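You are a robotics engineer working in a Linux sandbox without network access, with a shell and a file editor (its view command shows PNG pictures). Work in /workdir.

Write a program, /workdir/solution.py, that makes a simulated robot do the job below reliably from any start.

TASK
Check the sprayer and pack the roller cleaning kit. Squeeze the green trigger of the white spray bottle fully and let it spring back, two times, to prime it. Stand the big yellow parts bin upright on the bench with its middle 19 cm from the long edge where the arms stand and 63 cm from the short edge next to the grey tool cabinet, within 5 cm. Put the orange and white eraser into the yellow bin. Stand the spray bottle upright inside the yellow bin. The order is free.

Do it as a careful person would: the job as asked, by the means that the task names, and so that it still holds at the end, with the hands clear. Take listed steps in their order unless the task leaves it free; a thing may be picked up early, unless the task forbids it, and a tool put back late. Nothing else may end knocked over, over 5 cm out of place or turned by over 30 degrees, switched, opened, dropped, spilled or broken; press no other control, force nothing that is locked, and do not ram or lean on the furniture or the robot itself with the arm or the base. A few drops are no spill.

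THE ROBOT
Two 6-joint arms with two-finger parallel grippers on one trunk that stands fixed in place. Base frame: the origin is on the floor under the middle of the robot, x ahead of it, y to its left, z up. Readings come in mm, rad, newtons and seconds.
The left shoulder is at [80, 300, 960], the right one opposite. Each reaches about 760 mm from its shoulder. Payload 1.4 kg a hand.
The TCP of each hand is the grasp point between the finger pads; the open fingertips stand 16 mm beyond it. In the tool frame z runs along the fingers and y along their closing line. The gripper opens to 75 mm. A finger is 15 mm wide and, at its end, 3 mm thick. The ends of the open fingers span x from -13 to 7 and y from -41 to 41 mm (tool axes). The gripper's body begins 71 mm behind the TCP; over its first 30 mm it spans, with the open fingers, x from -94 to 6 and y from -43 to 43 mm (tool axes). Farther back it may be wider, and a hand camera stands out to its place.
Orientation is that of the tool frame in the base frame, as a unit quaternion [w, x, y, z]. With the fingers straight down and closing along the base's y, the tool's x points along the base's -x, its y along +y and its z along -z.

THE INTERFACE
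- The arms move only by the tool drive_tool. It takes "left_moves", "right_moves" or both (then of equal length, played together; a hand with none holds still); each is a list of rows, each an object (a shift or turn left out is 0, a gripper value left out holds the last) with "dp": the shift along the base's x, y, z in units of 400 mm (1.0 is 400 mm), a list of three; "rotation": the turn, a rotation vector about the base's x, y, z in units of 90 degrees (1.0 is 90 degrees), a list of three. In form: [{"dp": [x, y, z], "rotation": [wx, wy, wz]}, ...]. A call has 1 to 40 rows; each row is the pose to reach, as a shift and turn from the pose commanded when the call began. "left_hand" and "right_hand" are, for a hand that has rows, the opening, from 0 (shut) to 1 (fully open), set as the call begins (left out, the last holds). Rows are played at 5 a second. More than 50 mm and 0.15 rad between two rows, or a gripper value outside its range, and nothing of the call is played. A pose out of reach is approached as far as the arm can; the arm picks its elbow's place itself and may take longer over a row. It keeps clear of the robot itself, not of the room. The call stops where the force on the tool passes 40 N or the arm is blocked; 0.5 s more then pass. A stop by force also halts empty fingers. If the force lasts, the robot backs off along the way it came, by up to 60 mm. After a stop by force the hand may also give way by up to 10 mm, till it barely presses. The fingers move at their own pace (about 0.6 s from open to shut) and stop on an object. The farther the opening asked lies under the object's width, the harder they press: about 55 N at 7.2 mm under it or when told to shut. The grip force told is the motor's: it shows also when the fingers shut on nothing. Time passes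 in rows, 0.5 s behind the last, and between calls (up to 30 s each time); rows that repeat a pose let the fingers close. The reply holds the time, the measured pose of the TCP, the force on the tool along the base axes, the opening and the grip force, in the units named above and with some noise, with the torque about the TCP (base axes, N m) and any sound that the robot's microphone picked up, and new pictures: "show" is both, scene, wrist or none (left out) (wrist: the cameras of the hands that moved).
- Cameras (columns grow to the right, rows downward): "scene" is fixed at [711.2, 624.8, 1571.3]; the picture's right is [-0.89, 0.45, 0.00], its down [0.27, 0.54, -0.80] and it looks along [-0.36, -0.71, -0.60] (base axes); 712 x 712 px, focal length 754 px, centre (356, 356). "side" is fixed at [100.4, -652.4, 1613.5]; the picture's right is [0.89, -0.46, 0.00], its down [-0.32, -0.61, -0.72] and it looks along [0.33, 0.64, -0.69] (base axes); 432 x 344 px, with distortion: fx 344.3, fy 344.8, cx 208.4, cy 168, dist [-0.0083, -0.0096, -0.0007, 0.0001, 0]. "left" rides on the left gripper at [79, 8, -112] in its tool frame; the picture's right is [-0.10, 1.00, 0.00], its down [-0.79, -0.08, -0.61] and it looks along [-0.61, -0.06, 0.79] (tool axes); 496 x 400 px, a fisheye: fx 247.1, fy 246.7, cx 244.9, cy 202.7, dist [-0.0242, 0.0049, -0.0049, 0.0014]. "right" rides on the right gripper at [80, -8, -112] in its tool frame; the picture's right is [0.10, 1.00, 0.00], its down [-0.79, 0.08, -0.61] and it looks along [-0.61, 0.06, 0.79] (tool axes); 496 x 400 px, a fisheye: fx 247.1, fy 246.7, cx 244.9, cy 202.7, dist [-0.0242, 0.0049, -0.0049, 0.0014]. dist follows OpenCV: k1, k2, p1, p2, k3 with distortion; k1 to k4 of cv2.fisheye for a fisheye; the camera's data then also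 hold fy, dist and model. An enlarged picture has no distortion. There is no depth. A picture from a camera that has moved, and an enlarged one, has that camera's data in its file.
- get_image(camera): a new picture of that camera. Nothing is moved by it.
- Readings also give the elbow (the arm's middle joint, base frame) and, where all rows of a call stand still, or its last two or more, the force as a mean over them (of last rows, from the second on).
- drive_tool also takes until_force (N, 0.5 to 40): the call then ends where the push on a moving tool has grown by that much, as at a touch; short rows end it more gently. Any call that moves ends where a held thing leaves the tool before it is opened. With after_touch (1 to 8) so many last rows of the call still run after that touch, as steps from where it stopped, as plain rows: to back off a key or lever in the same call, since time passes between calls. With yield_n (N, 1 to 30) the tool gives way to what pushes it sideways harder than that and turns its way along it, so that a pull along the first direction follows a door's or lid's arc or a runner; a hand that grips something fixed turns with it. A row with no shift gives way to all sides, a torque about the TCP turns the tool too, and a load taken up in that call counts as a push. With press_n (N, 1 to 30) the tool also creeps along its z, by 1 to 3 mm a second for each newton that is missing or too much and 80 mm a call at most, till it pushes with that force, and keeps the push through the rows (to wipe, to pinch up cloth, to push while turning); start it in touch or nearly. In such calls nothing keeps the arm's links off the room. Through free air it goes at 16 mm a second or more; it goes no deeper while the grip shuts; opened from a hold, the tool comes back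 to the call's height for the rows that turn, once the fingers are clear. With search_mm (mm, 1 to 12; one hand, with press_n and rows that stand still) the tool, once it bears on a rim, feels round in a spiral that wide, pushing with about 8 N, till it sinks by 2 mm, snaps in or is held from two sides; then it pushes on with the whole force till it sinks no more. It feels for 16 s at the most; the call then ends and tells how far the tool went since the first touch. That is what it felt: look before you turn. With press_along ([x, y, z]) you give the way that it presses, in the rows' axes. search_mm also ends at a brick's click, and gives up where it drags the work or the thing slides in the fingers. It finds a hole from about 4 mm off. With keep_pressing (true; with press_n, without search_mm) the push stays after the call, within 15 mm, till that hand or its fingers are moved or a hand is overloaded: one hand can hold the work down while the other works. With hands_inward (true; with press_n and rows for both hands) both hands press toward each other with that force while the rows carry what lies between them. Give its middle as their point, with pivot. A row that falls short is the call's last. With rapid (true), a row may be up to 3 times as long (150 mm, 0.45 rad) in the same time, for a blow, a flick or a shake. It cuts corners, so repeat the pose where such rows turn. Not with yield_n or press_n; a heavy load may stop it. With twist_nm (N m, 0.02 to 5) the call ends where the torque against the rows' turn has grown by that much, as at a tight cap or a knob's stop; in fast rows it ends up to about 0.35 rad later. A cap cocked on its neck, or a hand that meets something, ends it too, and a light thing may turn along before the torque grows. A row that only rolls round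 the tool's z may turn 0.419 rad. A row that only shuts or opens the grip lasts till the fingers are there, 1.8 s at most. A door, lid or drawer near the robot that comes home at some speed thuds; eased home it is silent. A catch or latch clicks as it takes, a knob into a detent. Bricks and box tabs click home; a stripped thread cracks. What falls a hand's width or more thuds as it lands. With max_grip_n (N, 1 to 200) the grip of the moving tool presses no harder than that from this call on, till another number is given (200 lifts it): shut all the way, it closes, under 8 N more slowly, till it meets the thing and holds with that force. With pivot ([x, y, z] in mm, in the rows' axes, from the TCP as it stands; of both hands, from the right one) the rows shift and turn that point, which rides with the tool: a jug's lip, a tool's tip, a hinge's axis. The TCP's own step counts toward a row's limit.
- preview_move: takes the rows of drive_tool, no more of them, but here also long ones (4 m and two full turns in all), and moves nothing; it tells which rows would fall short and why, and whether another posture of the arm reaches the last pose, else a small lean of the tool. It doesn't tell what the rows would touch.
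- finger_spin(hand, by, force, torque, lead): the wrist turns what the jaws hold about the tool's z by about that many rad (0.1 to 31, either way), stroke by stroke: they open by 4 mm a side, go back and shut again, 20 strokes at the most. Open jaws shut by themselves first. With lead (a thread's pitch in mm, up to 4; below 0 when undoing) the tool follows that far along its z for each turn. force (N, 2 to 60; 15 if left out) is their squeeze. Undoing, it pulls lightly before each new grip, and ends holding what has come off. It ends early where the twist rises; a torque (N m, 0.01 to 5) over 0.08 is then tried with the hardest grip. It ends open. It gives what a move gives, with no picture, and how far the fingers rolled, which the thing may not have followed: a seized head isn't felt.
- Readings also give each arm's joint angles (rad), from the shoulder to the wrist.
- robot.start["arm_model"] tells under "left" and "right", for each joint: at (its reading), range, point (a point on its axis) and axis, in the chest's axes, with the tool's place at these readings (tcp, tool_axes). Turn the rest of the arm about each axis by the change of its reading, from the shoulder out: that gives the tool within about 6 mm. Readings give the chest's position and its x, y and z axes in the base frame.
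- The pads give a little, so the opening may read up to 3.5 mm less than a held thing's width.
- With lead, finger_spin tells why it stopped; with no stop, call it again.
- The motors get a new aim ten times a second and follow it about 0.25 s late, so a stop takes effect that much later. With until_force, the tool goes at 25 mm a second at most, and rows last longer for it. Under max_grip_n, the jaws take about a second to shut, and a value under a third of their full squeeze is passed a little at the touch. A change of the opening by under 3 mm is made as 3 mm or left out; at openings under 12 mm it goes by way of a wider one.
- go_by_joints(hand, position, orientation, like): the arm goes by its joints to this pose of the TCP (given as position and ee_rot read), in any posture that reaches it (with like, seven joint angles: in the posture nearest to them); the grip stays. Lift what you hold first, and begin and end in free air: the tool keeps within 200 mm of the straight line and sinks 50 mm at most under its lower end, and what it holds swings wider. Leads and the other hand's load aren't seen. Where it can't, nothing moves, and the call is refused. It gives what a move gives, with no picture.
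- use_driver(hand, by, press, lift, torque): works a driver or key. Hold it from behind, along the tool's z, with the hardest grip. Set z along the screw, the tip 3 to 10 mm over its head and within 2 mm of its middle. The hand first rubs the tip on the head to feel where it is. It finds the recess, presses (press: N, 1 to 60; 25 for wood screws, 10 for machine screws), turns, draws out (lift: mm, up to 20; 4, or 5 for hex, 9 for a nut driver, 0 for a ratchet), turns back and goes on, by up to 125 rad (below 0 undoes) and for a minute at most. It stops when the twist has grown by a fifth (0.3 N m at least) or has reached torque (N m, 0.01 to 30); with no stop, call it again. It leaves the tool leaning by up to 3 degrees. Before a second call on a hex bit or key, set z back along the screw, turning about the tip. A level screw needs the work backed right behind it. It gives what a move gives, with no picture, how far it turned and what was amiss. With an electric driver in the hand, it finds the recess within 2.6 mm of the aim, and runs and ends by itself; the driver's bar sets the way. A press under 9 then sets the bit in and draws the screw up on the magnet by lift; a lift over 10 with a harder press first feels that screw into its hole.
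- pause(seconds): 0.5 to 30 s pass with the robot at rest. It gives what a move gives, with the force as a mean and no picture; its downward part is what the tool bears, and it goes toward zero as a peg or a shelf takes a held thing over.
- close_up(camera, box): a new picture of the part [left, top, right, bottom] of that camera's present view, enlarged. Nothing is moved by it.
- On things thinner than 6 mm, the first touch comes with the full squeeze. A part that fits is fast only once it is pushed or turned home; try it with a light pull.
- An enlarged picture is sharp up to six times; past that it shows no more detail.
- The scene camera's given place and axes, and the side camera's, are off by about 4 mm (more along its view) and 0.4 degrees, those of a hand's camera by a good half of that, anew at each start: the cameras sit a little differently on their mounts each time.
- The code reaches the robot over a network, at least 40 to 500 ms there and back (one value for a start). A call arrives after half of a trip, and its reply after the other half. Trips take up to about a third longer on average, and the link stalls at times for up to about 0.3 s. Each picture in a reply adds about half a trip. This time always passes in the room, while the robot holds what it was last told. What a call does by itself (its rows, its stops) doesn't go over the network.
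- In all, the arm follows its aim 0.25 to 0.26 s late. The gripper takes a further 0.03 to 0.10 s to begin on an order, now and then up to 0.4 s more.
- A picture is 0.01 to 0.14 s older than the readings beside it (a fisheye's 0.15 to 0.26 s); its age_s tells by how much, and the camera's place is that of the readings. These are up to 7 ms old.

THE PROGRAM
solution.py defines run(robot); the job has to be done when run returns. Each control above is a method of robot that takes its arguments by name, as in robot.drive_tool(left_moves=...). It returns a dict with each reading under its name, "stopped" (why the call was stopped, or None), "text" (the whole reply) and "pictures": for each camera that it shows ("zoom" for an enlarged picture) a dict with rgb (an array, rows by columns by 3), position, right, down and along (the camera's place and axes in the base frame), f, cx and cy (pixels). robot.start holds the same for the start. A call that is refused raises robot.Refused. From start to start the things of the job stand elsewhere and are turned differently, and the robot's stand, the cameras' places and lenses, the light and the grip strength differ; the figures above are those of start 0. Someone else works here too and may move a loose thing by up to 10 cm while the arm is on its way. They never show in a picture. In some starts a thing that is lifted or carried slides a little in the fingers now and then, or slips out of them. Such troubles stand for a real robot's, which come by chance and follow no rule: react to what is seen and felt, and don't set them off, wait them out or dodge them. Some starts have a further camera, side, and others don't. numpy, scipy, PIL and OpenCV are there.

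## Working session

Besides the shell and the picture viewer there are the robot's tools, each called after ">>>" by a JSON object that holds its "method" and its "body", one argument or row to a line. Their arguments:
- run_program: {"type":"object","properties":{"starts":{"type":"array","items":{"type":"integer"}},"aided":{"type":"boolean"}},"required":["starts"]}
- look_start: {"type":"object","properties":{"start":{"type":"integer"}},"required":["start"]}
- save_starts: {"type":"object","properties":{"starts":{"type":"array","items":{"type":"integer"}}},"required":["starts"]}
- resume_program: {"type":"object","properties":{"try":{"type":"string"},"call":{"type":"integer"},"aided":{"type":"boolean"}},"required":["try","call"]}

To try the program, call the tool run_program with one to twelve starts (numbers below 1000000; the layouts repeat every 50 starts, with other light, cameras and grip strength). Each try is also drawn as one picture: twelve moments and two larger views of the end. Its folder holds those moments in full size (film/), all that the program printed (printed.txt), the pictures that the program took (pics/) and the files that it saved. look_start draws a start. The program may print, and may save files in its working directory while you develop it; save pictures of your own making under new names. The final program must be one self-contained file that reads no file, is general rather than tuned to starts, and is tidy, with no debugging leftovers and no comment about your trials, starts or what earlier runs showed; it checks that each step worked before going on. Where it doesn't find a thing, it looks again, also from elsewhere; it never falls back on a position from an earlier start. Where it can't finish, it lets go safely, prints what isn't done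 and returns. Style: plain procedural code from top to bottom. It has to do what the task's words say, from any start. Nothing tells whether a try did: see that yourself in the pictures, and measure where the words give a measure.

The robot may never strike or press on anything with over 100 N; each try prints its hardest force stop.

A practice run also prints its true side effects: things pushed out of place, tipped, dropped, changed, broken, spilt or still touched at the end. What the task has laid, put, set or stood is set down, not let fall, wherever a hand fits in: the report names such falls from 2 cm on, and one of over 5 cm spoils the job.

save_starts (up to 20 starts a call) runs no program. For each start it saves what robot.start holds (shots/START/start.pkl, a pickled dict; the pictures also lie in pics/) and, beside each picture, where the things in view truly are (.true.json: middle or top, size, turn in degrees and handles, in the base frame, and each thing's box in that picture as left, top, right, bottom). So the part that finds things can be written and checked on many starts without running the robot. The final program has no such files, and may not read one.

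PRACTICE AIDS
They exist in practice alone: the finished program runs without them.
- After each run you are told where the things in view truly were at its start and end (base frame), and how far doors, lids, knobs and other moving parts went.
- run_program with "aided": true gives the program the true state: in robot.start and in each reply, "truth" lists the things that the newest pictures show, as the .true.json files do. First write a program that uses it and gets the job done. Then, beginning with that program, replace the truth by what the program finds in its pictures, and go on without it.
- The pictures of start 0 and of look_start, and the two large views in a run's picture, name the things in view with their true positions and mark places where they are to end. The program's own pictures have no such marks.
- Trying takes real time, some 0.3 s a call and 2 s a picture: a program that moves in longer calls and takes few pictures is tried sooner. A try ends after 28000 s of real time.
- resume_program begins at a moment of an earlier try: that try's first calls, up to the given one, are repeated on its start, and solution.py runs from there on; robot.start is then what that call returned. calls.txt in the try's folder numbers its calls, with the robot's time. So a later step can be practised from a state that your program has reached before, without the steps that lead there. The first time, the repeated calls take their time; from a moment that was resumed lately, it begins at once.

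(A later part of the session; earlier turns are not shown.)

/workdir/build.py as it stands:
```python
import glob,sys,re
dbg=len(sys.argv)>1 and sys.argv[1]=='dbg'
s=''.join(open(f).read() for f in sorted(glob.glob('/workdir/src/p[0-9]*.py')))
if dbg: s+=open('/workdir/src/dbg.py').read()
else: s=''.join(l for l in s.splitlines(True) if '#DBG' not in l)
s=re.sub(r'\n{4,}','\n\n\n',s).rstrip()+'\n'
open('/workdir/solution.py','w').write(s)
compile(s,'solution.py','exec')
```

```bash
cd /workdir && sed -n 890,1445p solution.py
```

```text
            tool = tool_now(cell, hand)
            seen = see_from_hand(cell, hand, name, target @ np.linalg.inv(stop), 1.0, 25)
    cell["places"][name] = upright(seen, tool[:3, 3])
    return aim(tool, seen, grip)

# ---------------------------------------------------------------- taking and setting down

LIFT = 38.0


def easiest(cell, name, grips, stops):
    """The first of the left hand's grips that leaves ample room, else the one that leaves most; and that room."""
    pose, best = cell["places"][name], (None, -np.inf)
    for grip in grips:
        room = ease(cell["arms"]["left"], [backed(pose @ grip, stops[0][0]), pose @ grip], obstacles_but(cell, name))
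        best = best_of([best, (grip, room)])
        if room > 15:
            break
    return best


def choose_grip(cell, name, grips, stops):
    grip, room = easiest(cell, name, grips, stops)
    if room < 0:
        raise Failed(f"the {name} is out of reach")
    return grip


def reach_for(cell, hand, name, grip, opening, stops):
    """Bring the open fingers round a thing. stops: where to look, as mm short of the grip and mm of error allowed."""
    travel(cell, hand, backed(cell["places"][name] @ grip, stops[0][0]))
    set_fingers(cell, hand, opening)
    target = home_in(cell, hand, name, [(backed(grip, short), allowed) for short, allowed in stops], grip)
    cell["engaged"][hand] = True
    go(cell, hand, [target], 12, stops[-1][1] * 0.6)
    if not near(tool_now(cell, hand), target, 12):
        raise Failed(f"the {hand} hand did not get to the {name}")


def take(cell, hand, name, opening, widths, load_n):
    """Shut the fingers on a thing and lift it a little. Gives the readings at which it stood."""
    width = set_fingers(cell, hand, 0)
    if not widths[0] < width < widths[1]:
        set_fingers(cell, hand, opening)
        raise Failed(f"the fingers did not close on the {name}")
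    stood = tool_now(cell, hand)
    cell["holds"][hand] = {"name": name, "widths": widths, "opening": opening, "way back": [stood]}
    if load_n:
        bear(cell, hand, load_n)
    carry(cell, hand, [shifted(stood, LIFT * UP)], 10, 8)
    return stood


def holding(cell, hand):
    hold = cell["holds"][hand]
    return hold is not None and hold["widths"][0] < opening_now(cell, hand) < hold["widths"][1]


def check_hold(cell, hand):
    if not holding(cell, hand):
        raise Failed(f"the {cell['holds'][hand]['name']} slipped in the fingers")


def carry(cell, hand, poses, step=20.0, within=None):
    cell["holds"][hand]["way back"][:0] = poses[::-1]
    go(cell, hand, poses, step, within)
    check_hold(cell, hand)


def set_down(cell, hand, rest):
    """Lower the held thing past where it should rest at these readings, hand its weight over and let go."""
    past = 6 + 2 * cell["loads"][hand]
    go(cell, hand, [shifted(rest, (past + 8) * UP)], 12, 5)
    follow(cell, hand, [shifted(rest, -past * UP)], 7, False)
    bear(cell, hand, 0.0)
    let_go(cell, hand)


def let_go(cell, hand):
    bear(cell, hand, 0.0)
    set_fingers(cell, hand, cell["holds"][hand]["opening"])
    cell["holds"][hand] = None


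def withdraw(cell, hand, distance=90.0):
    go(cell, hand, [backed(tool_now(cell, hand), distance)], 18)
    cell["engaged"][hand] = False


def turned_along(arm, stood, before, after):
    """The readings that keep a held thing upright when it goes from one resting pose to another.

    The hand droops in the arm's plane, so its readings have to allow for that plane's turn.
    """
    moved = after @ np.linalg.inv(before) @ stood
    droops = [turn(DROOP * forward(arm, inverse(arm, pose)[0])[2][3]) for pose in (stood, moved)]
    axes = droops[1].T @ moved[:3, :3] @ stood[:3, :3].T @ droops[0] @ stood[:3, :3]
    return make_pose(moved[:3, 3], axes)


def on_bench(pose):
    return make_pose([pose[0, 3], pose[1, 3], BENCH_Z], turn(UP * heading(pose[:3, 0])))


# ---------------------------------------------------------------- the bench

def find_long_edge(views):
    """A pose on the long edge with x across the bench, from pictures that agree on it; else None."""
    points = []
    for view in views:
        line = long_edge_in(view)
        if line is not None:
            middle, along, _ = line
            points += ([middle - 200 * along, middle + 200 * along] if view["tool"] is None
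                       else [foot_on(line, view["tool"][:3, 3])])
    while len(points) >= 2:
        x, y, _ = np.array(points).T
        slope, offset = np.polyfit(y, x, 1)
        misses = np.abs(x - offset - slope * y)
        if misses.max() < 12:
            return make_pose([offset, 0, BENCH_Z], turn(UP * heading([1, -slope])))
        points.pop(misses.argmax())
    return None


def find_short_edge(cell, along):
    """A point of the bench's right-hand end, or None, as the right hand sees it from a place on the long edge.

    The bin in the same picture shows how the hand truly stands.
    """
    travel(cell, "right", cell["bench"] @ make_pose([10, along, 180], hand_axes(-22, 70)))
    view = look(cell, "right")
    tuck(cell, "right")
    known = locate(cell, "bin")
    seen, score = fit_near(view, BIN, known, 4.0, 8.0)
    if score > 0.85 and alike(BIN, seen, known, 55, 12):
        view = trued(view, seen, known)
    line = short_edge_in(view, cell["bench"])
    return None if line is None else foot_on(line, known[:3, 3])


def find_goal(cell):
    """Find the bench's two edges and measure the bin's place from them."""
    bench = find_long_edge(cell["first views"].values())
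    if bench is None:
        bench = find_long_edge([look(cell, camera) for camera in cell["first views"]])
    if bench is None:
        raise Failed("the bench's long edge was not found")
    cell["bench"] = bench
    for lookout in (-480, -580, -680):
        end = find_short_edge(cell, lookout)
        if end is not None:
            along = apply(np.linalg.inv(bench), end)[1] + GOAL_FROM_SHORT_EDGE
            cell["goal"] = packing_place(cell, apply(bench, [GOAL_FROM_LONG_EDGE, along, 0]))
            tuck(cell, "right")
            return
    raise Failed("the bench's short edge was not found")


# ---------------------------------------------------------------- the sprayer

def sprayer_grip(azimuth, along, height):
    """A level grip in the sprayer's frame, with the fingertips a little past its neck."""
    return backed(make_pose([along, 0, height], hand_axes(azimuth, 0)), 6)


TRIGGER_GRIPS = [sprayer_grip(azimuth, 14.5, 200) for azimuth in (90, -90)]
SIDE_GRIPS = [sprayer_grip(azimuth, 0, 200) for azimuth in (90, -90)]
END_GRIPS = [sprayer_grip(azimuth, 0, 206) for azimuth in (0, 180)]
SPRAYER_STOPS = [(90, 15), (35, 4)]
COLLAR_WIDTHS = (28, 37)
SPRAYER_WEIGHT_N = 6.5


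def working_room(cell, pose):
    """How freely the left hand can both squeeze the sprayer and take it lengthwise, with the other work clear."""
    arm, obstacles = cell["arms"]["left"], obstacles_but(cell, "sprayer")
    rooms = [max(ease(arm, [backed(pose @ grip, SPRAYER_STOPS[0][0]), pose @ grip], obstacles) for grip in grips)
             for grips in (TRIGGER_GRIPS, END_GRIPS)]
    gaps = [level_gap(pose, cell["places"]["eraser"]) - 150, level_gap(pose, cell["goal"]) - 380]
    return min(*rooms, min(gaps) / 3)


def take_sprayer(cell, grip):
    opening = 52 if abs(grip[1, 2]) > 0.5 else 68
    reach_for(cell, "left", "sprayer", grip, opening, SPRAYER_STOPS)
    stood = take(cell, "left", "sprayer", opening, COLLAR_WIDTHS, SPRAYER_WEIGHT_N)
    level = cell["places"]["sprayer"] @ grip
    return stood if near(stood, level, 18) else level


def leave_sprayer(cell, grip):
    """Draw the open hand away from the standing sprayer, by the way that it is seen to stand."""
    tool = tool_now(cell, "left")
    seen = see_from_hand(cell, "left", "sprayer", tool @ np.linalg.inv(grip), 3.0, 40)
    cell["places"]["sprayer"] = on_bench(upright(seen, tool[:3, 3]))
    go(cell, "left", [aim(tool, seen, backed(grip, short)) for short in (15, SPRAYER_STOPS[0][0])], 14)
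    cell["engaged"]["left"] = False


def park_sprayer(cell):
    """Stand the sprayer aside, turned so that the left hand can reach both its trigger and its collar."""
    arm, before = cell["arms"]["left"], on_bench(cell["places"]["sprayer"])
    grip = choose_grip(cell, "sprayer", END_GRIPS + SIDE_GRIPS, SPRAYER_STOPS)
    wrist = inverse(arm, before @ grip)[0][4]
    options = []
    for across, along, swing in itertools.product((140, 195), (420, 490, 560), (-45, 45)):
        spot = apply(cell["bench"], [across, along, 0])
        after = make_pose(spot, turn(UP * (bearing(cell, "left", spot) + swing - heading(grip[:3, 2]))))
        twist = abs(inverse(arm, after @ grip)[0][4] - wrist)
        options.append((min(working_room(cell, after), 12) - 2 * twist - level_gap(after, before) / 200, after))
    after = max(options, key=lambda option: option[0])[1]
    stood = take_sprayer(cell, grip)
    rest = turned_along(arm, stood, on_bench(cell["places"]["sprayer"]), after)
    carry(cell, "left", [shifted(rest, LIFT * UP)], 16)
    set_down(cell, "left", rest)
    leave_sprayer(cell, grip)


def trigger_pulled(cell, grip):
    """How far the trigger is pulled, in degrees, from the left hand's picture."""
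    pose = tool_now(cell, "left") @ np.linalg.inv(grip)
    view = look_closely(cell, "left", apply(pose, SPRAYER["middle"]), 1.7 * SPRAYER["radius"])
    scores = {pulled: fit(view, sprayer_model(pulled), pose, 2.0, 3.0)[1] for pulled in (0, 10, 20)}
    return max(scores, key=scores.get)


def prime_sprayer(cell):
    """Pinch trigger and collar together, to the stop, and let the trigger spring back, twice in all."""
    for needed in (5, 5, 2):
        if working_room(cell, cell["places"]["sprayer"]) < needed:
            park_sprayer(cell)
    grip = choose_grip(cell, "sprayer", TRIGGER_GRIPS, SPRAYER_STOPS)
    reach_for(cell, "left", "sprayer", grip, 75, SPRAYER_STOPS)
    while cell["squeezes"] < SQUEEZES:
        width = set_fingers(cell, "left", 0, 7)
        clicked = "click" in str(cell["now"].get("heard"))
        full = clicked or (45 < width < 54 and trigger_pulled(cell, grip) == 20)
        set_fingers(cell, "left", 75, 7)
        if not full:
            raise Failed("the trigger was not pulled fully")
        cell["squeezes"] += 1
        if trigger_pulled(cell, grip) > 0:
            raise Failed("the trigger has not sprung back")
    leave_sprayer(cell, grip)


# ---------------------------------------------------------------- the bin

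def wall_grip(middle, azimuth, dip, early):
    """A grip on a wall of the bin, so many mm before the middle of its rim, leaning along the wall."""
    axes = hand_axes(azimuth, dip)
    return make_pose(middle - early * direction(azimuth) - 25 * UP - 16 * axes[:, 2], axes)


WALL_GRIPS = ([wall_grip([0, side * 72.8, 125], azimuth, dip, early)
               for dip, early in ((62, 0), (48, 55), (38, 62)) for side in (-1, 1) for azimuth in (0, 180)]
              + [wall_grip([-113, 0, 125], azimuth, dip, early)
                 for dip, early in ((62, 0), (48, 20), (38, 28)) for azimuth in (90, -90)]
              + [wall_grip([113, 0, 72], azimuth, 62, -8) for azimuth in (90, -90)])
BIN_STOPS = [(80, 8)]
WALL_WIDTHS = (SHUT, 13)
BIN_WEIGHT_N = 2.5
BIN_FLOOR = 3.5


def eraser_grip(azimuth, dip):
    """A grip on the eraser with the fingertips just over the bench; across it, a little past its middle."""
    axes = hand_axes(azimuth, dip)
    ahead = 12 if azimuth % 180 == 0 else 0
    tips = axes @ [7, 0, 16] * UP + axes @ [0, 0, 12] * (1 - UP)
    return make_pose(ahead * direction(azimuth) + UP * 1.5 - tips, axes)


ERASER_LAY = make_pose([63, 0, 3], turn(UP * 180)) @ eraser_grip(0, 56)
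ERASER_GATE = make_pose([62, 0, 110], hand_axes(180, 48))
BIN_APPROACH = shifted(ERASER_GATE, [95, 0, 30])
BIN_LOOKOUT = make_pose([90, 0, 195], hand_axes(180, 40, 90))
OVER_FRONT = 116.0


def sprayer_way(spot):
    """The tool's poses in the bin's frame from beside the low front, over it, to the sprayer's standing on a spot."""
    feet = [(215, -75, LIFT), (195, -28, OVER_FRONT), (110, 0, OVER_FRONT), (30, spot[1] / 2, OVER_FRONT),
            (*spot, 50), (*spot, 3)]
    return [make_pose(foot, turn(UP * 180)) @ END_GRIPS[0] for foot in feet]


def packing_room(cell, pose):
    """How freely the left hand can pack the bin at this pose."""
    ways = (sprayer_way((-55, 0)), [BIN_LOOKOUT], [BIN_APPROACH, ERASER_GATE, ERASER_LAY])
    return min(ease(cell["arms"]["left"], [pose @ step for step in way]) for way in ways)


def packing_place(cell, middle):
    """The bin's pose at its place: low front toward the left arm, and as little nearer to that as packing needs."""
    facing = bearing(cell, "left", middle) + 180
    for nearer in range(6, 27, 4):
        pose = make_pose(middle + nearer * direction(facing), turn(UP * facing))
        if packing_room(cell, pose) > 21:
            break
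    return pose


def bin_way(before, after, twist):
    """Poses of the bin from one place to another, turning by twist degrees on the way."""
    return [make_pose(before[:3, 3] + part * (after - before)[:3, 3], turn(UP * part * twist) @ before[:3, :3])
            for part in np.linspace(0, 1, 7)]


def plan_bin_move(cell):
    """A grip and a way that bring the bin to its goal, low front toward the left arm, or else turn it most that way."""
    arm, before = cell["arms"]["right"], on_bench(cell["places"]["bin"])
    goal = cell["goal"]
    stage = shifted(goal, cell["bench"][:3, :3] @ [-50, -115, 0])
    ends = [goal @ make_pose([0, 0, 0], turn(UP * swing)) for swing in (0, 12, -12, 24, -24, 36)]
    ends = [end for end in ends if packing_room(cell, end) > min(8, packing_room(cell, goal) - 1)]
    ends += [stage @ make_pose([0, 0, 0], turn(UP * (15 + side * swing)))
             for swing in range(0, 180, 15) for side in (1, -1)]
    obstacles = obstacles_but(cell, "bin")
    grips = [grip for grip in WALL_GRIPS
             if ease(arm, [backed(before @ grip, BIN_STOPS[0][0]), before @ grip], obstacles) > 3]
    for end, grip in itertools.product(ends, grips):
        twist = wrap(heading(end[:3, 0]) - heading(before[:3, 0]))
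        way = bin_way(before, end, twist)
        poses = [backed(end @ grip, 70), end @ grip] + [shifted(pose @ grip, LIFT * UP) for pose in way[::-1]]
        if ease(arm, poses, obstacles) > 5:
            return grip, way
    raise Failed("no way was found to move the bin")


def bin_is_placed(cell):
    pose = on_bench(cell["places"]["bin"])
    return level_gap(pose, cell["goal"]) < 20 and packing_room(cell, pose) > 0


def move_bin(cell):
    """Take the bin by a side wall with the right hand, carry it to its goal or a stage nearer, and look at it."""
    grip, way = plan_bin_move(cell)
    reach_for(cell, "right", "bin", grip, 50, BIN_STOPS)
    before = on_bench(cell["places"]["bin"])
    stood = take(cell, "right", "bin", 40, WALL_WIDTHS, BIN_WEIGHT_N)
    twist = wrap(heading(way[1][:3, 0]) - heading(way[0][:3, 0])) * (len(way) - 1)
    twist += wrap(heading(way[0][:3, 0]) - heading(before[:3, 0]))
    rests = [turned_along(cell["arms"]["right"], stood, before, pose) for pose in bin_way(before, way[-1], twist)]
    carry(cell, "right", [shifted(rest, LIFT * UP) for rest in rests[1:]], 20)
    set_down(cell, "right", rests[-1])
    withdraw(cell, "right", 85)
    seen = see_from_hand(cell, "right", "bin", way[-1])
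    cell["places"]["bin"] = on_bench(upright(seen, tool_now(cell, "right")[:3, 3]))
    tuck(cell, "right")


def place_bin(cell):
    """Move the bin until it is seen at its place. From then on the resting right hand keeps it in view."""
    for _ in range(4):
        if bin_is_placed(cell):
            cell["watched"] = see_from_hand(cell, "right", "bin", cell["places"]["bin"])
            return
        move_bin(cell)
    raise Failed("the bin could not be stood at its place")


def bin_has_stayed(cell):
    return cell["watched"] is not None and glimpse(cell, "right", "bin", cell["watched"], 0.5, 12) is not None


def check_bin(cell):
    if not bin_has_stayed(cell):
        raise Failed("the bin has been moved")


# ---------------------------------------------------------------- packing

ERASER_GRIPS = [eraser_grip(azimuth, dip) for azimuths in ((0, 180), (90, -90))
                for dip in (56, 64, 48, 72) for azimuth in azimuths]
ERASER_STOPS = [(80, 15), (30, 4)]


def is_inside(pose):
    """Whether a pose in the bin's frame is over its floor."""
    return abs(pose[0, 3]) < 105 and abs(pose[1, 3]) < 65


def inspect_bin(cell):
    """Look into the bin with the left hand. Gives the eraser's pose in the bin's frame, or None."""
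    pose = on_bench(cell["places"]["bin"])
    travel(cell, "left", pose @ BIN_LOOKOUT)
    about = tool_now(cell, "left")[:3, 3]
    seen = see_from_hand(cell, "left", "bin", pose)
    cell["places"]["bin"] = on_bench(upright(seen, about))
    view = look_closely(cell, "left", apply(seen, [30, 0, 0]), 130)
    eraser, score = search(view, ERASER, [make_pose(UP * apply(seen, [60, 0, 3])[2])])
    if score < 0.45:
        return None
    inside = np.linalg.inv(seen) @ eraser
    middle, camera = apply(inside, ERASER["middle"]), apply(np.linalg.inv(seen), view["position"])
    inside = shifted(inside, (middle - camera) * (BIN_FLOOR - inside[2, 3]) / (middle - camera)[2])
    return inside if is_inside(inside) else None


def take_eraser(cell):
    """Pick the eraser up and hold it aside, which also clears the bin's place."""
    crowded = level_gap(cell["places"]["eraser"], cell["places"]["sprayer"]) < 160
    if crowded and easiest(cell, "eraser", ERASER_GRIPS, ERASER_STOPS)[1] < 10:
        park_sprayer(cell)
    grip = choose_grip(cell, "eraser", ERASER_GRIPS, ERASER_STOPS)
    widths = (8, 26) if abs(grip[1, 1]) > 0.5 else (57, 66)
    reach_for(cell, "left", "eraser", grip, min(75, widths[1] + 24), ERASER_STOPS)
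    take(cell, "left", "eraser", widths[1] + 6, widths, 0.0)
    spot = cell["goal"][:3, 3] + cell["bench"][:3, :3] @ [-105, 315, 0]
    aside = make_pose(spot, turn(UP * (bearing(cell, "left", spot) - 20))) @ eraser_grip(0, 56)
    carry(cell, "left", [shifted(aside, LIFT * UP)])
    cell["holds"]["left"]["way back"] = [shifted(aside, LIFT * UP), aside]


def lay_eraser(cell):
    """Bring the held eraser over the bin's low front and lower it just behind that."""
    check_bin(cell)
    tool, approach = tool_now(cell, "left"), cell["places"]["bin"] @ BIN_APPROACH
    carry(cell, "left", [shifted(tool, UP * (approach - tool)[2, 3]), approach], 28)
    cell["look into bin"] = True
    rest = home_in(cell, "left", "bin", [(ERASER_GATE, 6)], ERASER_LAY)
    check_hold(cell, "left")
    set_down(cell, "left", rest)
    withdraw(cell, "left", 110)


def free_spot(eraser):
    """Where in the bin the sprayer stands farthest from the eraser and the walls."""
    foot = np.array(ring(52, 29, 6, 0.8))
    spots = list(itertools.product(range(-50, 20, 4), range(-32, 33, 4)))
    gaps = [min(distance_to(ERASER, eraser, foot + [x, y, 0]).min() + 2, x + 50, 0.6 * (38 - abs(y)))
            for x, y in spots]
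    return spots[int(np.argmax(gaps))]


def sprayer_is_in_bin(cell):
    return is_inside(np.linalg.inv(cell["places"]["bin"]) @ cell["places"]["sprayer"])


def pack_sprayer(cell):
    """Take the sprayer lengthwise, bring it in over the low front and stand it behind the eraser."""
    arm, spot, fell_in = cell["arms"]["left"], free_spot(cell["eraser in bin"]), sprayer_is_in_bin(cell)
    if not fell_in and easiest(cell, "sprayer", END_GRIPS, SPRAYER_STOPS)[1] < 3:
        park_sprayer(cell)
    grip = choose_grip(cell, "sprayer", END_GRIPS, SPRAYER_STOPS)
    stood = take_sprayer(cell, grip)
    before = on_bench(cell["places"]["sprayer"])
    beside, *over, rest = (turned_along(arm, stood, before, cell["places"]["bin"] @ step @ np.linalg.inv(grip))
                           for step in sprayer_way(spot))
    if not fell_in:
        carry(cell, "left", [beside], 18)
        check_bin(cell)
        carry(cell, "left", over, 14, 10)
    set_down(cell, "left", rest)
    leave_sprayer(cell, grip)
    cell["sprayer packed"] = True
    tuck(cell, "left")


# ---------------------------------------------------------------- the job

def get_ready(cell):
    """Draw both hands back from the bench and see how the left hand's camera sits."""
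    for hand in cell["arms"]:
        tool = tool_now(cell, hand)
        go(cell, hand, [make_pose([tool[0, 3] - 35, tool[1, 3], max(tool[2, 3], BENCH_Z + 150)], tool[:3, :3]),
                        tucked(cell, hand)])
    for azimuth, dip in ((0, -10), (-20, -20), (20, -5)):
        go(cell, "left", [tucked(cell, "left", azimuth, dip)])
        if measure_mount(cell, "left"):
            break
    go(cell, "left", [tucked(cell, "left")])


def work(cell):
    """Do what is still to be done, going by where the things are found to be now."""
    if not cell["places"]:
        get_ready(cell)
    if not bin_has_stayed(cell):
        cell["watched"] = None
        locate(cell, "bin")
    if not holding(cell, "left"):
        locate(cell, "sprayer")
    if cell["goal"] is None:
        find_goal(cell)
    if not holding(cell, "left") and not cell["look into bin"]:
        locate(cell, "eraser")
        if cell["squeezes"] < SQUEEZES:
            prime_sprayer(cell)
        take_eraser(cell)
    if cell["watched"] is None:
        place_bin(cell)
    if holding(cell, "left"):
        lay_eraser(cell)
    if cell["eraser in bin"] is None:
        cell["eraser in bin"] = inspect_bin(cell)
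    if cell["eraser in bin"] is None:
        cell["look into bin"] = False
        raise Failed("the eraser is not in the bin")
    if not cell["sprayer packed"]:
        check_bin(cell)
        pack_sprayer(cell)
        locate(cell, "sprayer")
    check_bin(cell)
    if not sprayer_is_in_bin(cell):
        cell["sprayer packed"] = False
        raise Failed("the sprayer does not stand in the bin")


def free_hand(cell, hand, keep):
    """Go back the way that the hand came, set down what it holds unless that is to be kept, and draw back."""
    hold = cell["holds"][hand]
    if hold is not None and opening_now(cell, hand) > SHUT:
        *way, rest = hold["way back"]
        if way:
            go(cell, hand, way[np.argmin([level_gap(pose, tool_now(cell, hand)) for pose in way]):], 18)
        hold["way back"] = way[-1:] + [rest]
        if hold["name"] == keep and holding(cell, hand):
            return
        set_down(cell, hand, rest)
    elif hold is not None:
        let_go(cell, hand)
    if cell["engaged"][hand]:
        withdraw(cell, hand)
    tuck(cell, hand)


def run(robot):
    start, hands = robot.start, ("left", "right")
    cell = {"robot": robot, "now": start, "places": {}, "goal": None, "watched": None, "squeezes": 0,
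            "look into bin": False, "eraser in bin": None, "sprayer packed": False, "misses": dict.fromkeys(MODELS, 0),
            "arms": {hand: read_arm(start, hand) for hand in hands},
            "mounts": {hand: np.zeros(3) for hand in hands}, "loads": dict.fromkeys(hands, 0.0),
            "holds": dict.fromkeys(hands), "engaged": dict.fromkeys(hands, False),
            "fixed cameras": [camera for camera in ("scene", "side") if camera in start["pictures"]]}
    cell["commands"] = {hand: tool_now(cell, hand) for hand in hands}
    cell["first views"] = {camera: view_of(cell, camera, picture) for camera, picture in start["pictures"].items()}
    for tries_left in reversed(range(TRIES)):
        try:
            work(cell)
            print("Done: the sprayer is primed and stands, with the eraser, in the bin at its place.")
            return
        except (Failed, robot.Refused) as trouble:
            print(f"Trouble: {trouble}.")
        for hand in hands:
            try:
                free_hand(cell, hand, "eraser" if tries_left else None)
            except (Failed, robot.Refused) as trouble:
                print(f"Trouble in drawing back: {trouble}.")
    steps = {"prime the sprayer": cell["squeezes"] >= SQUEEZES,
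             "stand the bin at its place": cell["watched"] is not None,
             "put the eraser into the bin": cell["eraser in bin"] is not None,
             "stand the sprayer in the bin": cell["sprayer packed"]}
    print("Not done:", ", ".join(step for step, done in steps.items() if not done) or "the last check")
```

```bash
cd /workdir && head -5 src/p6_steps.py | cat -A | cut -c1-80; tail -3 src/p5_look.py | cat -A | cut -c1-80
python3 - <<'E'
s=open('/workdir/src/p5_look.py').read().rstrip('\n')+'\n\n\n'
open('/workdir/src/p5_look.py','w').write(s)
E
python3 build.py && grep -n -B3 '^# -----' solution.py | grep -v '^--' | awk 'NR%4==2||NR%4==3' | grep -v '^[0-9]*-$' ; grep -n -i -E 'note|dbg|truth|trial|start [0-9]|open\(' solution.py; python3 -m pyflakes solution.py 2>&1 | head
python3 - <<'E'
import json,glob
for s in range(20):
    fs=glob.glob(f'/workdir/shots/{s}/**/*scene*.true.json',recursive=True)
    d=json.load(open(fs[0]))
    things=d if isinstance(d,list) else d.get('things') or d.get('truth') or list(d.values())[0]
    print(s,[ (t['name'],t.get('foot_top_z')) for t in things if t['name'] in('parts bin',)],end='; ')
E
```

```text
$
# ---------------------------------------------------------------- taking and se
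$
LIFT = 38.0$
$
            seen = see_from_hand(cell, hand, name, target @ np.linalg.inv(stop),
    cell["places"][name] = upright(seen, tool[:3, 3])$
    return aim(tool, seen, grip)$
880:    Gives the readings at which the tool will be at the grip, and notes where the thing stands.
python3.13: No module named pyflakes
0 [('parts bin', [860.0, 985.0])]; 1 [('parts bin', [860.0, 985.0])]; 2 [('parts bin', [860.0, 985.0])]; 3 [('parts bin', [860.0, 985.0])]; 4 [('parts bin', [860.0, 985.0])]; 5 [('parts bin', [860.0, 985.0])]; 6 [('parts bin', [860.0, 985.0])]; 7 [('parts bin', [860.0, 985.0])]; 8 [('parts bin', [860.0, 985.0])]; 9 [('parts bin', [860.0, 985.0])]; 10 [('parts bin', [860.0, 985.0])]; 11 [('parts bin', [860.0, 985.0])]; 12 [('parts bin', [860.0, 985.0])]; 13 [('parts bin', [860.0, 985.0])]; 14 [('parts bin', [860.0, 985.0])]; 15 [('parts bin', [860.0, 985.0])]; 16 [('parts bin', [860.0, 985.0])]; 17 [('parts bin', [860.0, 985.0])]; 18 [('parts bin', [860.0, 985.0])]; 19 [('parts bin', [860.0, 985.0])]; 
```

>>> {"method": "run_program", "body": {
  "starts": [150,153,155,158]
}}

```text
start 150: the program ran to its end; ended at 347 s after 179 calls; force stops 0; side effects: none; picture: runs/015_start150/film.png
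truly, at the start (base frame, mm): cleaner spray trigger middle [546.0, 296.0, 1085.0], turned to -0.0 degrees (shut 0.0, open 20.0); parts bin middle [471.0, -230.0, 922.0], turned 2.0 degrees; workbench front strip top [460.0, 150.0, 860.0], turned -90.0 degrees; eraser middle [449.0, 255.0, 866.0], turned -153.0 degrees; cleaner spray middle [555.0, 260.0, 995.0], turned -75.0 degrees; yellow disc left tip middle [630.0, -434.0, 861.0], turned to -0.0 degrees (shut 0.0, open 50.0); yellow disc left wing middle [626.0, -459.0, 861.0], turned to -0.0 degrees (shut 0.0, open 50.0); yellow disc right tip middle [655.0, -425.0, 861.0], turned to -0.0 degrees (shut 0.0, open 50.0); small hex key middle [641.0, -231.0, 861.0], turned -75.0 degrees; light test card middle [635.0, 480.0, 860.0], its own corners [[608.0, 523.0, 860.0], [614.0, 433.0, 860.0], [662.0, 437.0, 860.0], [656.0, 527.0, 860.0]], 100% lying open; yellow scoring disc middle [657.0, -470.0, 861.0], turned 110.0 degrees; yellow disc right wing middle [674.0, -441.0, 861.0], turned to -0.0 degrees (shut 0.0, open 50.0); blue disc right wing middle [645.0, -201.0, 861.0], turned to -0.0 degrees (shut 0.0, open 50.0); tommy bar middle [695.0, -320.0, 863.0], turned 8.0 degrees; blue disc right tip middle [669.0, -210.0, 861.0], turned to -0.0 degrees (shut 0.0, open 50.0); blue scoring disc middle [651.0, -168.0, 861.0], turned -50.0 degrees
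truly, at the end (base frame, mm): cleaner spray trigger middle [527.0, -74.0, 1089.0], turned to -0.0 degrees (shut 0.0, open 20.0); parts bin middle [523.0, -72.0, 922.0], turned -115.0 degrees; workbench front strip top [460.0, 150.0, 860.0], turned -90.0 degrees; eraser middle [469.0, -46.0, 870.0], turned 155.0 degrees; cleaner spray middle [561.0, -89.0, 999.0], turned -25.0 degrees; small hex key middle [641.0, -231.0, 861.0], turned -75.0 degrees; blue disc right wing middle [645.0, -201.0, 861.0], turned to -0.0 degrees (shut 0.0, open 50.0); blue scoring disc middle [651.0, -168.0, 861.0], turned -50.0 degrees
truly, parts that move: cleaner spray trigger turns from 0 (shut) to 20 (open) degrees: -0 at the start, -0 to 20 on the way, -0 at the end; yellow disc left tip turns from 0 (shut) to 50 (open) degrees: -0 at the start, -0 to -0 on the way, -0 at the end; yellow disc left wing turns from 0 (shut) to 50 (open) degrees: -0 at the start, -0 to -0 on the way, -0 at the end; yellow disc right tip turns from 0 (shut) to 50 (open) degrees: -0 at the start, -0 to -0 on the way, -0 at the end; yellow disc right wing turns from 0 (shut) to 50 (open) degrees: -0 at the start, -0 to -0 on the way, -0 at the end; blue disc right wing turns from 0 (shut) to 50 (open) degrees: -0 at the start, -0 to -0 on the way, -0 at the end; blue disc right tip turns from 0 (shut) to 50 (open) degrees: -0 at the start, -0 to -0 on the way, -0 at the end; left anvil wheel turns from 0 (shut) to 360 (open) degrees: -0 at the start, -0 to -0 on the way, -0 at the end
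Trouble: the eraser is not where it was seen.
Trouble: the left arm was stopped in row 4 (left hand): the held thing left the tool; the commanded pose is now the measured one.
Done: the sprayer is primed and stands, with the eraser, in the bin at its place.

start 153: the program ran to its end; ended at 276 s after 139 calls; force stops 0; side effects: none; picture: runs/015_start153/film.png
truly, at the start (base frame, mm): cleaner spray trigger middle [621.0, 268.0, 1085.0], turned to -0.0 degrees (shut 0.0, open 20.0); parts bin middle [532.0, -249.0, 922.0], turned -89.0 degrees; workbench front strip top [510.0, 150.0, 860.0], turned -90.0 degrees; eraser middle [447.0, 109.0, 866.0], turned 149.0 degrees; cleaner spray middle [631.0, 304.0, 995.0], turned 74.0 degrees; light test card middle [685.0, 480.0, 860.0], its own corners [[658.0, 523.0, 860.0], [664.0, 433.0, 860.0], [712.0, 437.0, 860.0], [706.0, 527.0, 860.0]], 100% lying open; small hex key middle [691.0, -231.0, 861.0], turned -75.0 degrees; yellow disc left tip middle [680.0, -434.0, 861.0], turned to -0.0 degrees (shut 0.0, open 50.0); blue disc right wing middle [695.0, -201.0, 861.0], turned to -0.0 degrees (shut 0.0, open 50.0); yellow disc left wing middle [676.0, -459.0, 861.0], turned to -0.0 degrees (shut 0.0, open 50.0); medium test card middle [685.0, 590.0, 860.0], its own corners [[666.0, 637.0, 860.0], [656.0, 548.0, 860.0], [704.0, 543.0, 860.0], [714.0, 632.0, 860.0]], 100% lying open; blue scoring disc middle [701.0, -168.0, 861.0], turned -50.0 degrees; yellow disc right tip middle [705.0, -425.0, 861.0], turned to -0.0 degrees (shut 0.0, open 50.0); blue disc right tip middle [719.0, -210.0, 861.0], turned to -0.0 degrees (shut 0.0, open 50.0); tommy bar middle [745.0, -320.0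, 863.0], turned 8.0 degrees; blue disc left tip middle [739.0, -194.0, 861.0], turned to -0.0 degrees (shut 0.0, open 50.0)
truly, at the end (base frame, mm): cleaner spray trigger middle [586.0, -68.0, 1089.0], turned to -0.0 degrees (shut 0.0, open 20.0); parts bin middle [575.0, -62.0, 922.0], turned -124.0 degrees; workbench front strip top [510.0, 150.0, 860.0], turned -90.0 degrees; eraser middle [522.0, -29.0, 870.0], turned 146.0 degrees; cleaner spray middle [616.0, -89.0, 999.0], turned -35.0 degrees
truly, parts that move: cleaner spray trigger turns from 0 (shut) to 20 (open) degrees: -0 at the start, -0 to 20 on the way, -0 at the end; yellow disc left tip turns from 0 (shut) to 50 (open) degrees: -0 at the start, -0 to -0 on the way, -0 at the end; blue disc right wing turns from 0 (shut) to 50 (open) degrees: -0 at the start, -0 to -0 on the way, -0 at the end; yellow disc left wing turns from 0 (shut) to 50 (open) degrees: -0 at the start, -0 to -0 on the way, -0 at the end; yellow disc right tip turns from 0 (shut) to 50 (open) degrees: -0 at the start, -0 to -0 on the way, -0 at the end; blue disc right tip turns from 0 (shut) to 50 (open) degrees: -0 at the start, -0 to -0 on the way, -0 at the end; blue disc left tip turns from 0 (shut) to 50 (open) degrees: -0 at the start, -0 to -0 on the way, -0 at the end; blue disc left wing turns from 0 (shut) to 50 (open) degrees: -0 at the start, -0 to -0 on the way, -0 at the end
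Trouble: the bin is not where it was seen.
Done: the sprayer is primed and stands, with the eraser, in the bin at its place.

start 155: the program ran to its end; ended at 245 s after 147 calls; force stops 0; side effects: none; picture: runs/015_start155/film.png
truly, at the start (base frame, mm): cleaner spray trigger middle [517.0, 382.0, 1085.0], turned to -0.0 degrees (shut 0.0, open 20.0); parts bin middle [459.0, -223.0, 922.0], turned -179.0 degrees; workbench front strip top [510.0, 150.0, 860.0], turned -90.0 degrees; eraser middle [480.0, 196.0, 866.0], turned 134.0 degrees; cleaner spray middle [536.0, 350.0, 995.0], turned -60.0 degrees; yellow disc left tip middle [680.0, -434.0, 861.0], turned to -0.0 degrees (shut 0.0, open 50.0); yellow disc right tip middle [705.0, -425.0, 861.0], turned to -0.0 degrees (shut 0.0, open 50.0); yellow scoring disc middle [707.0, -470.0, 861.0], turned 110.0 degrees; yellow disc right wing middle [724.0, -441.0, 861.0], turned to -0.0 degrees (shut 0.0, open 50.0); small hex key middle [691.0, -231.0, 861.0], turned -75.0 degrees; tommy bar middle [745.0, -320.0, 863.0], turned 8.0 degrees; blue disc right wing middle [695.0, -201.0, 861.0], turned to -0.0 degrees (shut 0.0, open 50.0); blue disc right tip middle [719.0, -210.0, 861.0], turned to -0.0 degrees (shut 0.0, open 50.0); blue scoring disc middle [701.0, -168.0, 861.0], turned -50.0 degrees; light test card middle [685.0, 480.0, 860.0], its own corners [[658.0, 523.0, 860.0], [664.0, 433.0, 860.0], [712.0, 437.0, 860.0], [706.0, 527.0, 860.0]], 100% lying open; blue disc left tip middle [739.0, -194.0, 861.0], turned to -0.0 degrees (shut 0.0, open 50.0)
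truly, at the end (base frame, mm): cleaner spray trigger middle [561.0, -61.0, 1089.0], turned to -0.0 degrees (shut 0.0, open 20.0); parts bin middle [561.0, -61.0, 922.0], turned -127.0 degrees; workbench front strip top [510.0, 150.0, 860.0], turned -90.0 degrees; eraser middle [513.0, -20.0, 870.0], turned 142.0 degrees; cleaner spray middle [591.0, -82.0, 999.0], turned -36.0 degrees
truly, parts that move: cleaner spray trigger turns from 0 (shut) to 20 (open) degrees: -0 at the start, -0 to 20 on the way, -0 at the end; yellow disc left tip turns from 0 (shut) to 50 (open) degrees: -0 at the start, -0 to -0 on the way, -0 at the end; yellow disc right tip turns from 0 (shut) to 50 (open) degrees: -0 at the start, -0 to -0 on the way, -0 at the end; yellow disc right wing turns from 0 (shut) to 50 (open) degrees: -0 at the start, -0 to -0 on the way, -0 at the end; blue disc right wing turns from 0 (shut) to 50 (open) degrees: -0 at the start, -0 to -0 on the way, -0 at the end; blue disc right tip turns from 0 (shut) to 50 (open) degrees: -0 at the start, -0 to -0 on the way, -0 at the end; blue disc left tip turns from 0 (shut) to 50 (open) degrees: -0 at the start, -0 to -0 on the way, -0 at the end; left anvil wheel turns from 0 (shut) to 360 (open) degrees: -0 at the start, -0 to -0 on the way, -0 at the end
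Trouble: the bin is not where it was seen.
Trouble: the fingers did not close on the bin.
Done: the sprayer is primed and stands, with the eraser, in the bin at its place.

start 158: the program ran to its end; ended at 301 s after 177 calls; force stops 0; side effects: none; picture: runs/015_start158/film.png
truly, at the start (base frame, mm): cleaner spray trigger middle [556.0, 248.0, 1085.0], turned to -0.0 degrees (shut 0.0, open 20.0); parts bin middle [511.0, -257.0, 922.0], turned -89.0 degrees; workbench front strip top [510.0, 150.0, 860.0], turned -90.0 degrees; eraser middle [437.0, 190.0, 866.0], turned -143.0 degrees; cleaner spray middle [543.0, 283.0, 995.0], turned 111.0 degrees; yellow disc left wing middle [676.0, -459.0, 861.0], turned to -0.0 degrees (shut 0.0, open 50.0); yellow disc left tip middle [680.0, -434.0, 861.0], turned to -0.0 degrees (shut 0.0, open 50.0); yellow disc right tip middle [705.0, -425.0, 861.0], turned to -0.0 degrees (shut 0.0, open 50.0); yellow scoring disc middle [707.0, -470.0, 861.0], turned 110.0 degrees; yellow disc right wing middle [724.0, -441.0, 861.0], turned to -0.0 degrees (shut 0.0, open 50.0); small hex key middle [691.0, -231.0, 861.0], turned -75.0 degrees; tommy bar middle [745.0, -320.0, 863.0], turned 8.0 degrees; blue disc right wing middle [695.0, -201.0, 861.0], turned to -0.0 degrees (shut 0.0, open 50.0); blue disc right tip middle [719.0, -210.0, 861.0], turned to -0.0 degrees (shut 0.0, open 50.0); blue scoring disc middle [701.0, -168.0, 861.0], turned -50.0 degrees; blue disc left tip middle [739.0, -194.0, 861.0], turned to -0.0 degrees (shut 0.0, open 50.0)
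truly, at the end (base frame, mm): cleaner spray trigger middle [626.0, -133.0, 1089.0], turned to -0.0 degrees (shut 0.0, open 20.0); parts bin middle [573.0, -70.0, 922.0], turned -125.0 degrees; workbench front strip top [510.0, 150.0, 860.0], turned -90.0 degrees; eraser middle [523.0, -35.0, 870.0], turned 145.0 degrees; cleaner spray middle [597.0, -112.0, 999.0], turned 144.0 degrees
truly, parts that move: cleaner spray trigger turns from 0 (shut) to 20 (open) degrees: -0 at the start, -0 to 20 on the way, -0 at the end; yellow disc left wing turns from 0 (shut) to 50 (open) degrees: -0 at the start, -0 to -0 on the way, -0 at the end; yellow disc left tip turns from 0 (shut) to 50 (open) degrees: -0 at the start, -0 to -0 on the way, -0 at the end; yellow disc right tip turns from 0 (shut) to 50 (open) degrees: -0 at the start, -0 to -0 on the way, -0 at the end; yellow disc right wing turns from 0 (shut) to 50 (open) degrees: -0 at the start, -0 to -0 on the way, -0 at the end; blue disc right wing turns from 0 (shut) to 50 (open) degrees: -0 at the start, -0 to -0 on the way, -0 at the end; blue disc right tip turns from 0 (shut) to 50 (open) degrees: -0 at the start, -0 to -0 on the way, -0 at the end; blue disc left tip turns from 0 (shut) to 50 (open) degrees: -0 at the start, -0 to -0 on the way, -0 at the end
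Trouble: the left arm was stopped in row 7 (left hand): the held thing left the tool; the commanded pose is now the measured one.
Trouble: the left arm was stopped in row 7 (left hand): the held thing left the tool; the commanded pose is now the measured one.
Done: the sprayer is primed and stands, with the eraser, in the bin at its place.
```

View /workdir/runs/015_start158/film.png

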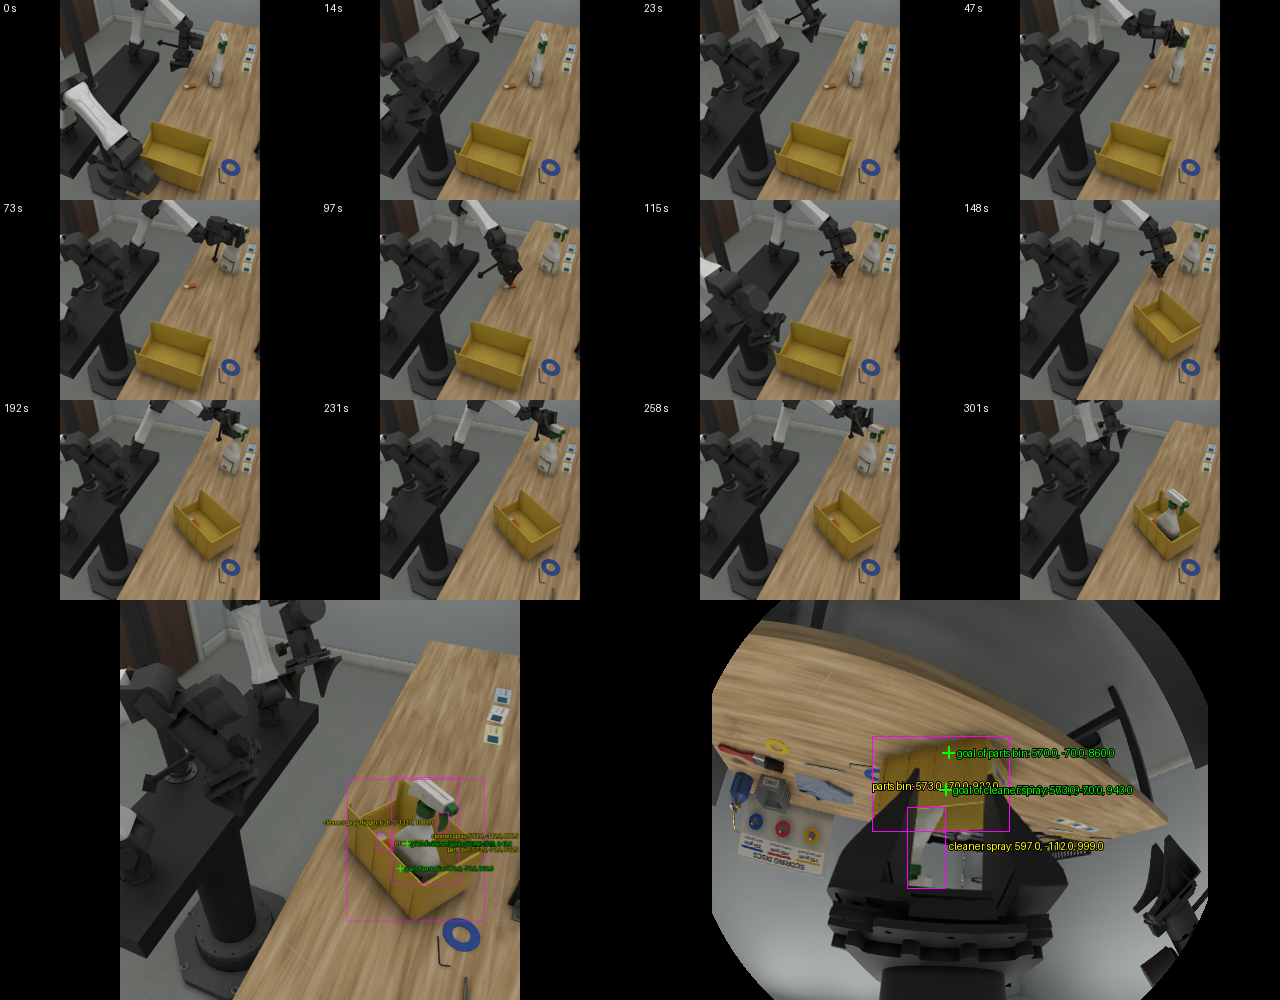

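```bash
cd /workdir; ls runs/015_start158; grep -n -i -B4 -A6 'left the tool' runs/015_start158/calls.txt | cut -c1-230 | head -60; echo; grep -n -i -B3 -A4 'left the tool' runs/015_start150/calls.txt | cut -c1-230 | head -30; head -5 runs/015_start158/calls.txt | cut -c1-200
```

```text
calls.txt
film
film.png
pics
printed.txt
solution.py

1 3.1 s drive_tool
2 6.1 s drive_tool
3 9.4 s drive_tool
4 9.5 s close_up
5 12.9 s drive_tool
```

```bash
cd /workdir && sed -n '105,177p' runs/015_start158/calls.txt | awk '{printf "%s %s %s | ", $1,$2,$4}'; echo; ls runs/015_start158/pics | grep png | tail -40 | tr '\n' ' '; echo; grep -h -c . runs/0*/printed.txt >/dev/null; grep -H 'left the tool' runs/0*/printed.txt | sed 's/; the commanded.*//' | cut -c1-140
```

```text
105 172.3 get_image | 106 172.5 close_up | 107 172.9 get_image | 108 180.7 drive_tool | 109 182.9 drive_tool | 110 183.1 close_up | 111 185.3 drive_tool | 112 185.4 close_up | 113 186.6 drive_tool | 114 186.8 close_up | 115 188.8 drive_tool | 116 189.8 drive_tool | 117 192.1 drive_tool | 118 194.5 drive_tool | 119 196.8 drive_tool | 120 197.8 drive_tool | 121 199.9 drive_tool | 122 202.1 drive_tool | 123 207.6 drive_tool | 124 207.8 get_image | 125 208.0 get_image | 126 208.9 close_up | 127 209.8 get_image | 128 215.4 drive_tool | 129 217.1 drive_tool | 130 217.2 close_up | 131 219.1 drive_tool | 132 219.3 close_up | 133 221.5 drive_tool | 134 221.6 close_up | 135 222.8 drive_tool | 136 223.0 close_up | 137 225.0 drive_tool | 138 226.2 drive_tool | 139 228.2 drive_tool | 140 230.7 drive_tool | 141 232.9 drive_tool | 142 233.9 drive_tool | 143 236.0 drive_tool | 144 238.2 drive_tool | 145 243.9 drive_tool | 146 244.1 get_image | 147 244.4 get_image | 148 245.2 close_up | 149 245.9 get_image | 150 251.6 drive_tool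 | 151 253.2 drive_tool | 152 253.3 close_up | 153 255.2 drive_tool | 154 255.4 close_up | 155 257.6 drive_tool | 156 257.8 close_up | 157 259.9 drive_tool | 158 261.0 drive_tool | 159 263.0 drive_tool | 160 265.5 drive_tool | 161 267.5 drive_tool | 162 269.2 drive_tool | 163 274.1 drive_tool | 164 274.2 get_image | 165 280.8 drive_tool | 166 282.5 drive_tool | 167 283.9 drive_tool | 168 286.6 drive_tool | 169 289.4 drive_tool | 170 290.5 drive_tool | 171 292.4 drive_tool | 172 292.5 close_up | 173 295.4 drive_tool | 174 298.7 drive_tool | 175 298.8 get_image | 176 299.6 close_up | 177 300.4 get_image | 
056_zoom.png 063_zoom.png 067_zoom.png 068_zoom.png 073_zoom.png 075_zoom.png 079_zoom.png 089_right.png 092_right.png 111_right.png 114_right.png 115_right.png 117_left.png 119_left.png 129_left.png 130_zoom.png 131_right.png 135_zoom.png 137_zoom.png 139_zoom.png 151_right.png 152_scene.png 153_zoom.png 154_right.png 157_zoom.png 160_zoom.png 162_zoom.png 164_zoom.png 176_right.png 177_scene.png 178_zoom.png 179_right.png 182_zoom.png 184_zoom.png 187_zoom.png 196_right.png 205_zoom.png 208_scene.png 209_zoom.png 210_right.png 
runs/010_start1/printed.txt:Trouble: the left arm was stopped in row 15 (left hand): the held thing left the tool
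runs/010_start1/printed.txt:Trouble: the left arm was stopped in row 7 (left hand): the held thing left the tool
runs/011_start11/printed.txt:Trouble: the right arm was stopped in row 8 (right hand): the held thing left the tool
runs/011_start11/printed.txt:Trouble: the left arm was stopped in row 7 (left hand): the held thing left the tool
runs/011_start17/printed.txt:Trouble: the right arm was stopped in row 5 (right hand): the held thing left the tool
runs/011_start8/printed.txt:Trouble: the left arm was stopped in row 20 (left hand): the held thing left the tool
runs/012_start50/printed.txt:Trouble: the left arm was stopped in row 7 (left hand): the held thing left the tool
runs/012_start53/printed.txt:Trouble: the right arm was stopped in row 9 (right hand): the held thing left the tool
runs/012_start56/printed.txt:Trouble: the right arm was stopped in row 11 (right hand): the held thing left the tool
runs/012_start59/printed.txt:Trouble: the right arm was stopped in row 7 (right hand): the held thing left the tool
runs/012_start59/printed.txt:Trouble: the left arm was stopped in row 5 (left hand): the held thing left the tool
runs/013_start68/printed.txt:Trouble: the left arm was stopped in row 7 (left hand): the held thing left the tool
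runs/014_start102/printed.txt:Trouble: the left arm was stopped in row 24 (left hand): the held thing left the tool
runs/015_start150/printed.txt:Trouble: the left arm was stopped in row 4 (left hand): the held thing left the tool
runs/015_start158/printed.txt:Trouble: the left arm was stopped in row 7 (left hand): the held thing left the tool
runs/015_start158/printed.txt:Trouble: the left arm was stopped in row 7 (left hand): the held thing left the tool
```

```bash
cd /workdir && cp solution.py final_v1.py && python3 build.py dbg && grep -c DBG solution.py
```

```text
33
```

>>> {"method": "run_program", "body": {
  "starts": [158],
  "aided": true
}}

```text
start 158: the program ran to its end; ended at 231 s after 146 calls; force stops 0; side effects: none; picture: runs/016_start158/film.png
truly, at the start (base frame, mm): cleaner spray trigger middle [556.0, 248.0, 1085.0], turned to -0.0 degrees (shut 0.0, open 20.0); parts bin middle [511.0, -257.0, 922.0], turned -89.0 degrees; workbench front strip top [510.0, 150.0, 860.0], turned -90.0 degrees; eraser middle [437.0, 190.0, 866.0], turned -143.0 degrees; cleaner spray middle [543.0, 283.0, 995.0], turned 111.0 degrees; yellow disc left wing middle [676.0, -459.0, 861.0], turned to -0.0 degrees (shut 0.0, open 50.0); yellow disc left tip middle [680.0, -434.0, 861.0], turned to -0.0 degrees (shut 0.0, open 50.0); yellow disc right tip middle [705.0, -425.0, 861.0], turned to -0.0 degrees (shut 0.0, open 50.0); yellow scoring disc middle [707.0, -470.0, 861.0], turned 110.0 degrees; yellow disc right wing middle [724.0, -441.0, 861.0], turned to -0.0 degrees (shut 0.0, open 50.0); small hex key middle [691.0, -231.0, 861.0], turned -75.0 degrees; tommy bar middle [745.0, -320.0, 863.0], turned 8.0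 degrees; blue disc right wing middle [695.0, -201.0, 861.0], turned to -0.0 degrees (shut 0.0, open 50.0); blue disc right tip middle [719.0, -210.0, 861.0], turned to -0.0 degrees (shut 0.0, open 50.0); blue scoring disc middle [701.0, -168.0, 861.0], turned -50.0 degrees; blue disc left tip middle [739.0, -194.0, 861.0], turned to -0.0 degrees (shut 0.0, open 50.0)
truly, at the end (base frame, mm): cleaner spray trigger middle [643.0, -122.0, 1089.0], turned to -0.0 degrees (shut 0.0, open 20.0); parts bin middle [576.0, -71.0, 922.0], turned -125.0 degrees; workbench front strip top [510.0, 150.0, 860.0], turned -90.0 degrees; eraser middle [525.0, -36.0, 870.0], turned 145.0 degrees; cleaner spray middle [614.0, -100.0, 999.0], turned 143.0 degrees
truly, parts that move: cleaner spray trigger turns from 0 (shut) to 20 (open) degrees: -0 at the start, -0 to 20 on the way, -0 at the end; yellow disc left wing turns from 0 (shut) to 50 (open) degrees: -0 at the start, -0 to -0 on the way, -0 at the end; yellow disc left tip turns from 0 (shut) to 50 (open) degrees: -0 at the start, -0 to -0 on the way, -0 at the end; yellow disc right tip turns from 0 (shut) to 50 (open) degrees: -0 at the start, -0 to -0 on the way, -0 at the end; yellow disc right wing turns from 0 (shut) to 50 (open) degrees: -0 at the start, -0 to -0 on the way, -0 at the end; blue disc right wing turns from 0 (shut) to 50 (open) degrees: -0 at the start, -0 to -0 on the way, -0 at the end; blue disc right tip turns from 0 (shut) to 50 (open) degrees: -0 at the start, -0 to -0 on the way, -0 at the end; blue disc left tip turns from 0 (shut) to 50 (open) degrees: -0 at the start, -0 to -0 on the way, -0 at the end
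Done: the sprayer is primed and stands, with the eraser, in the bin at its place.
```

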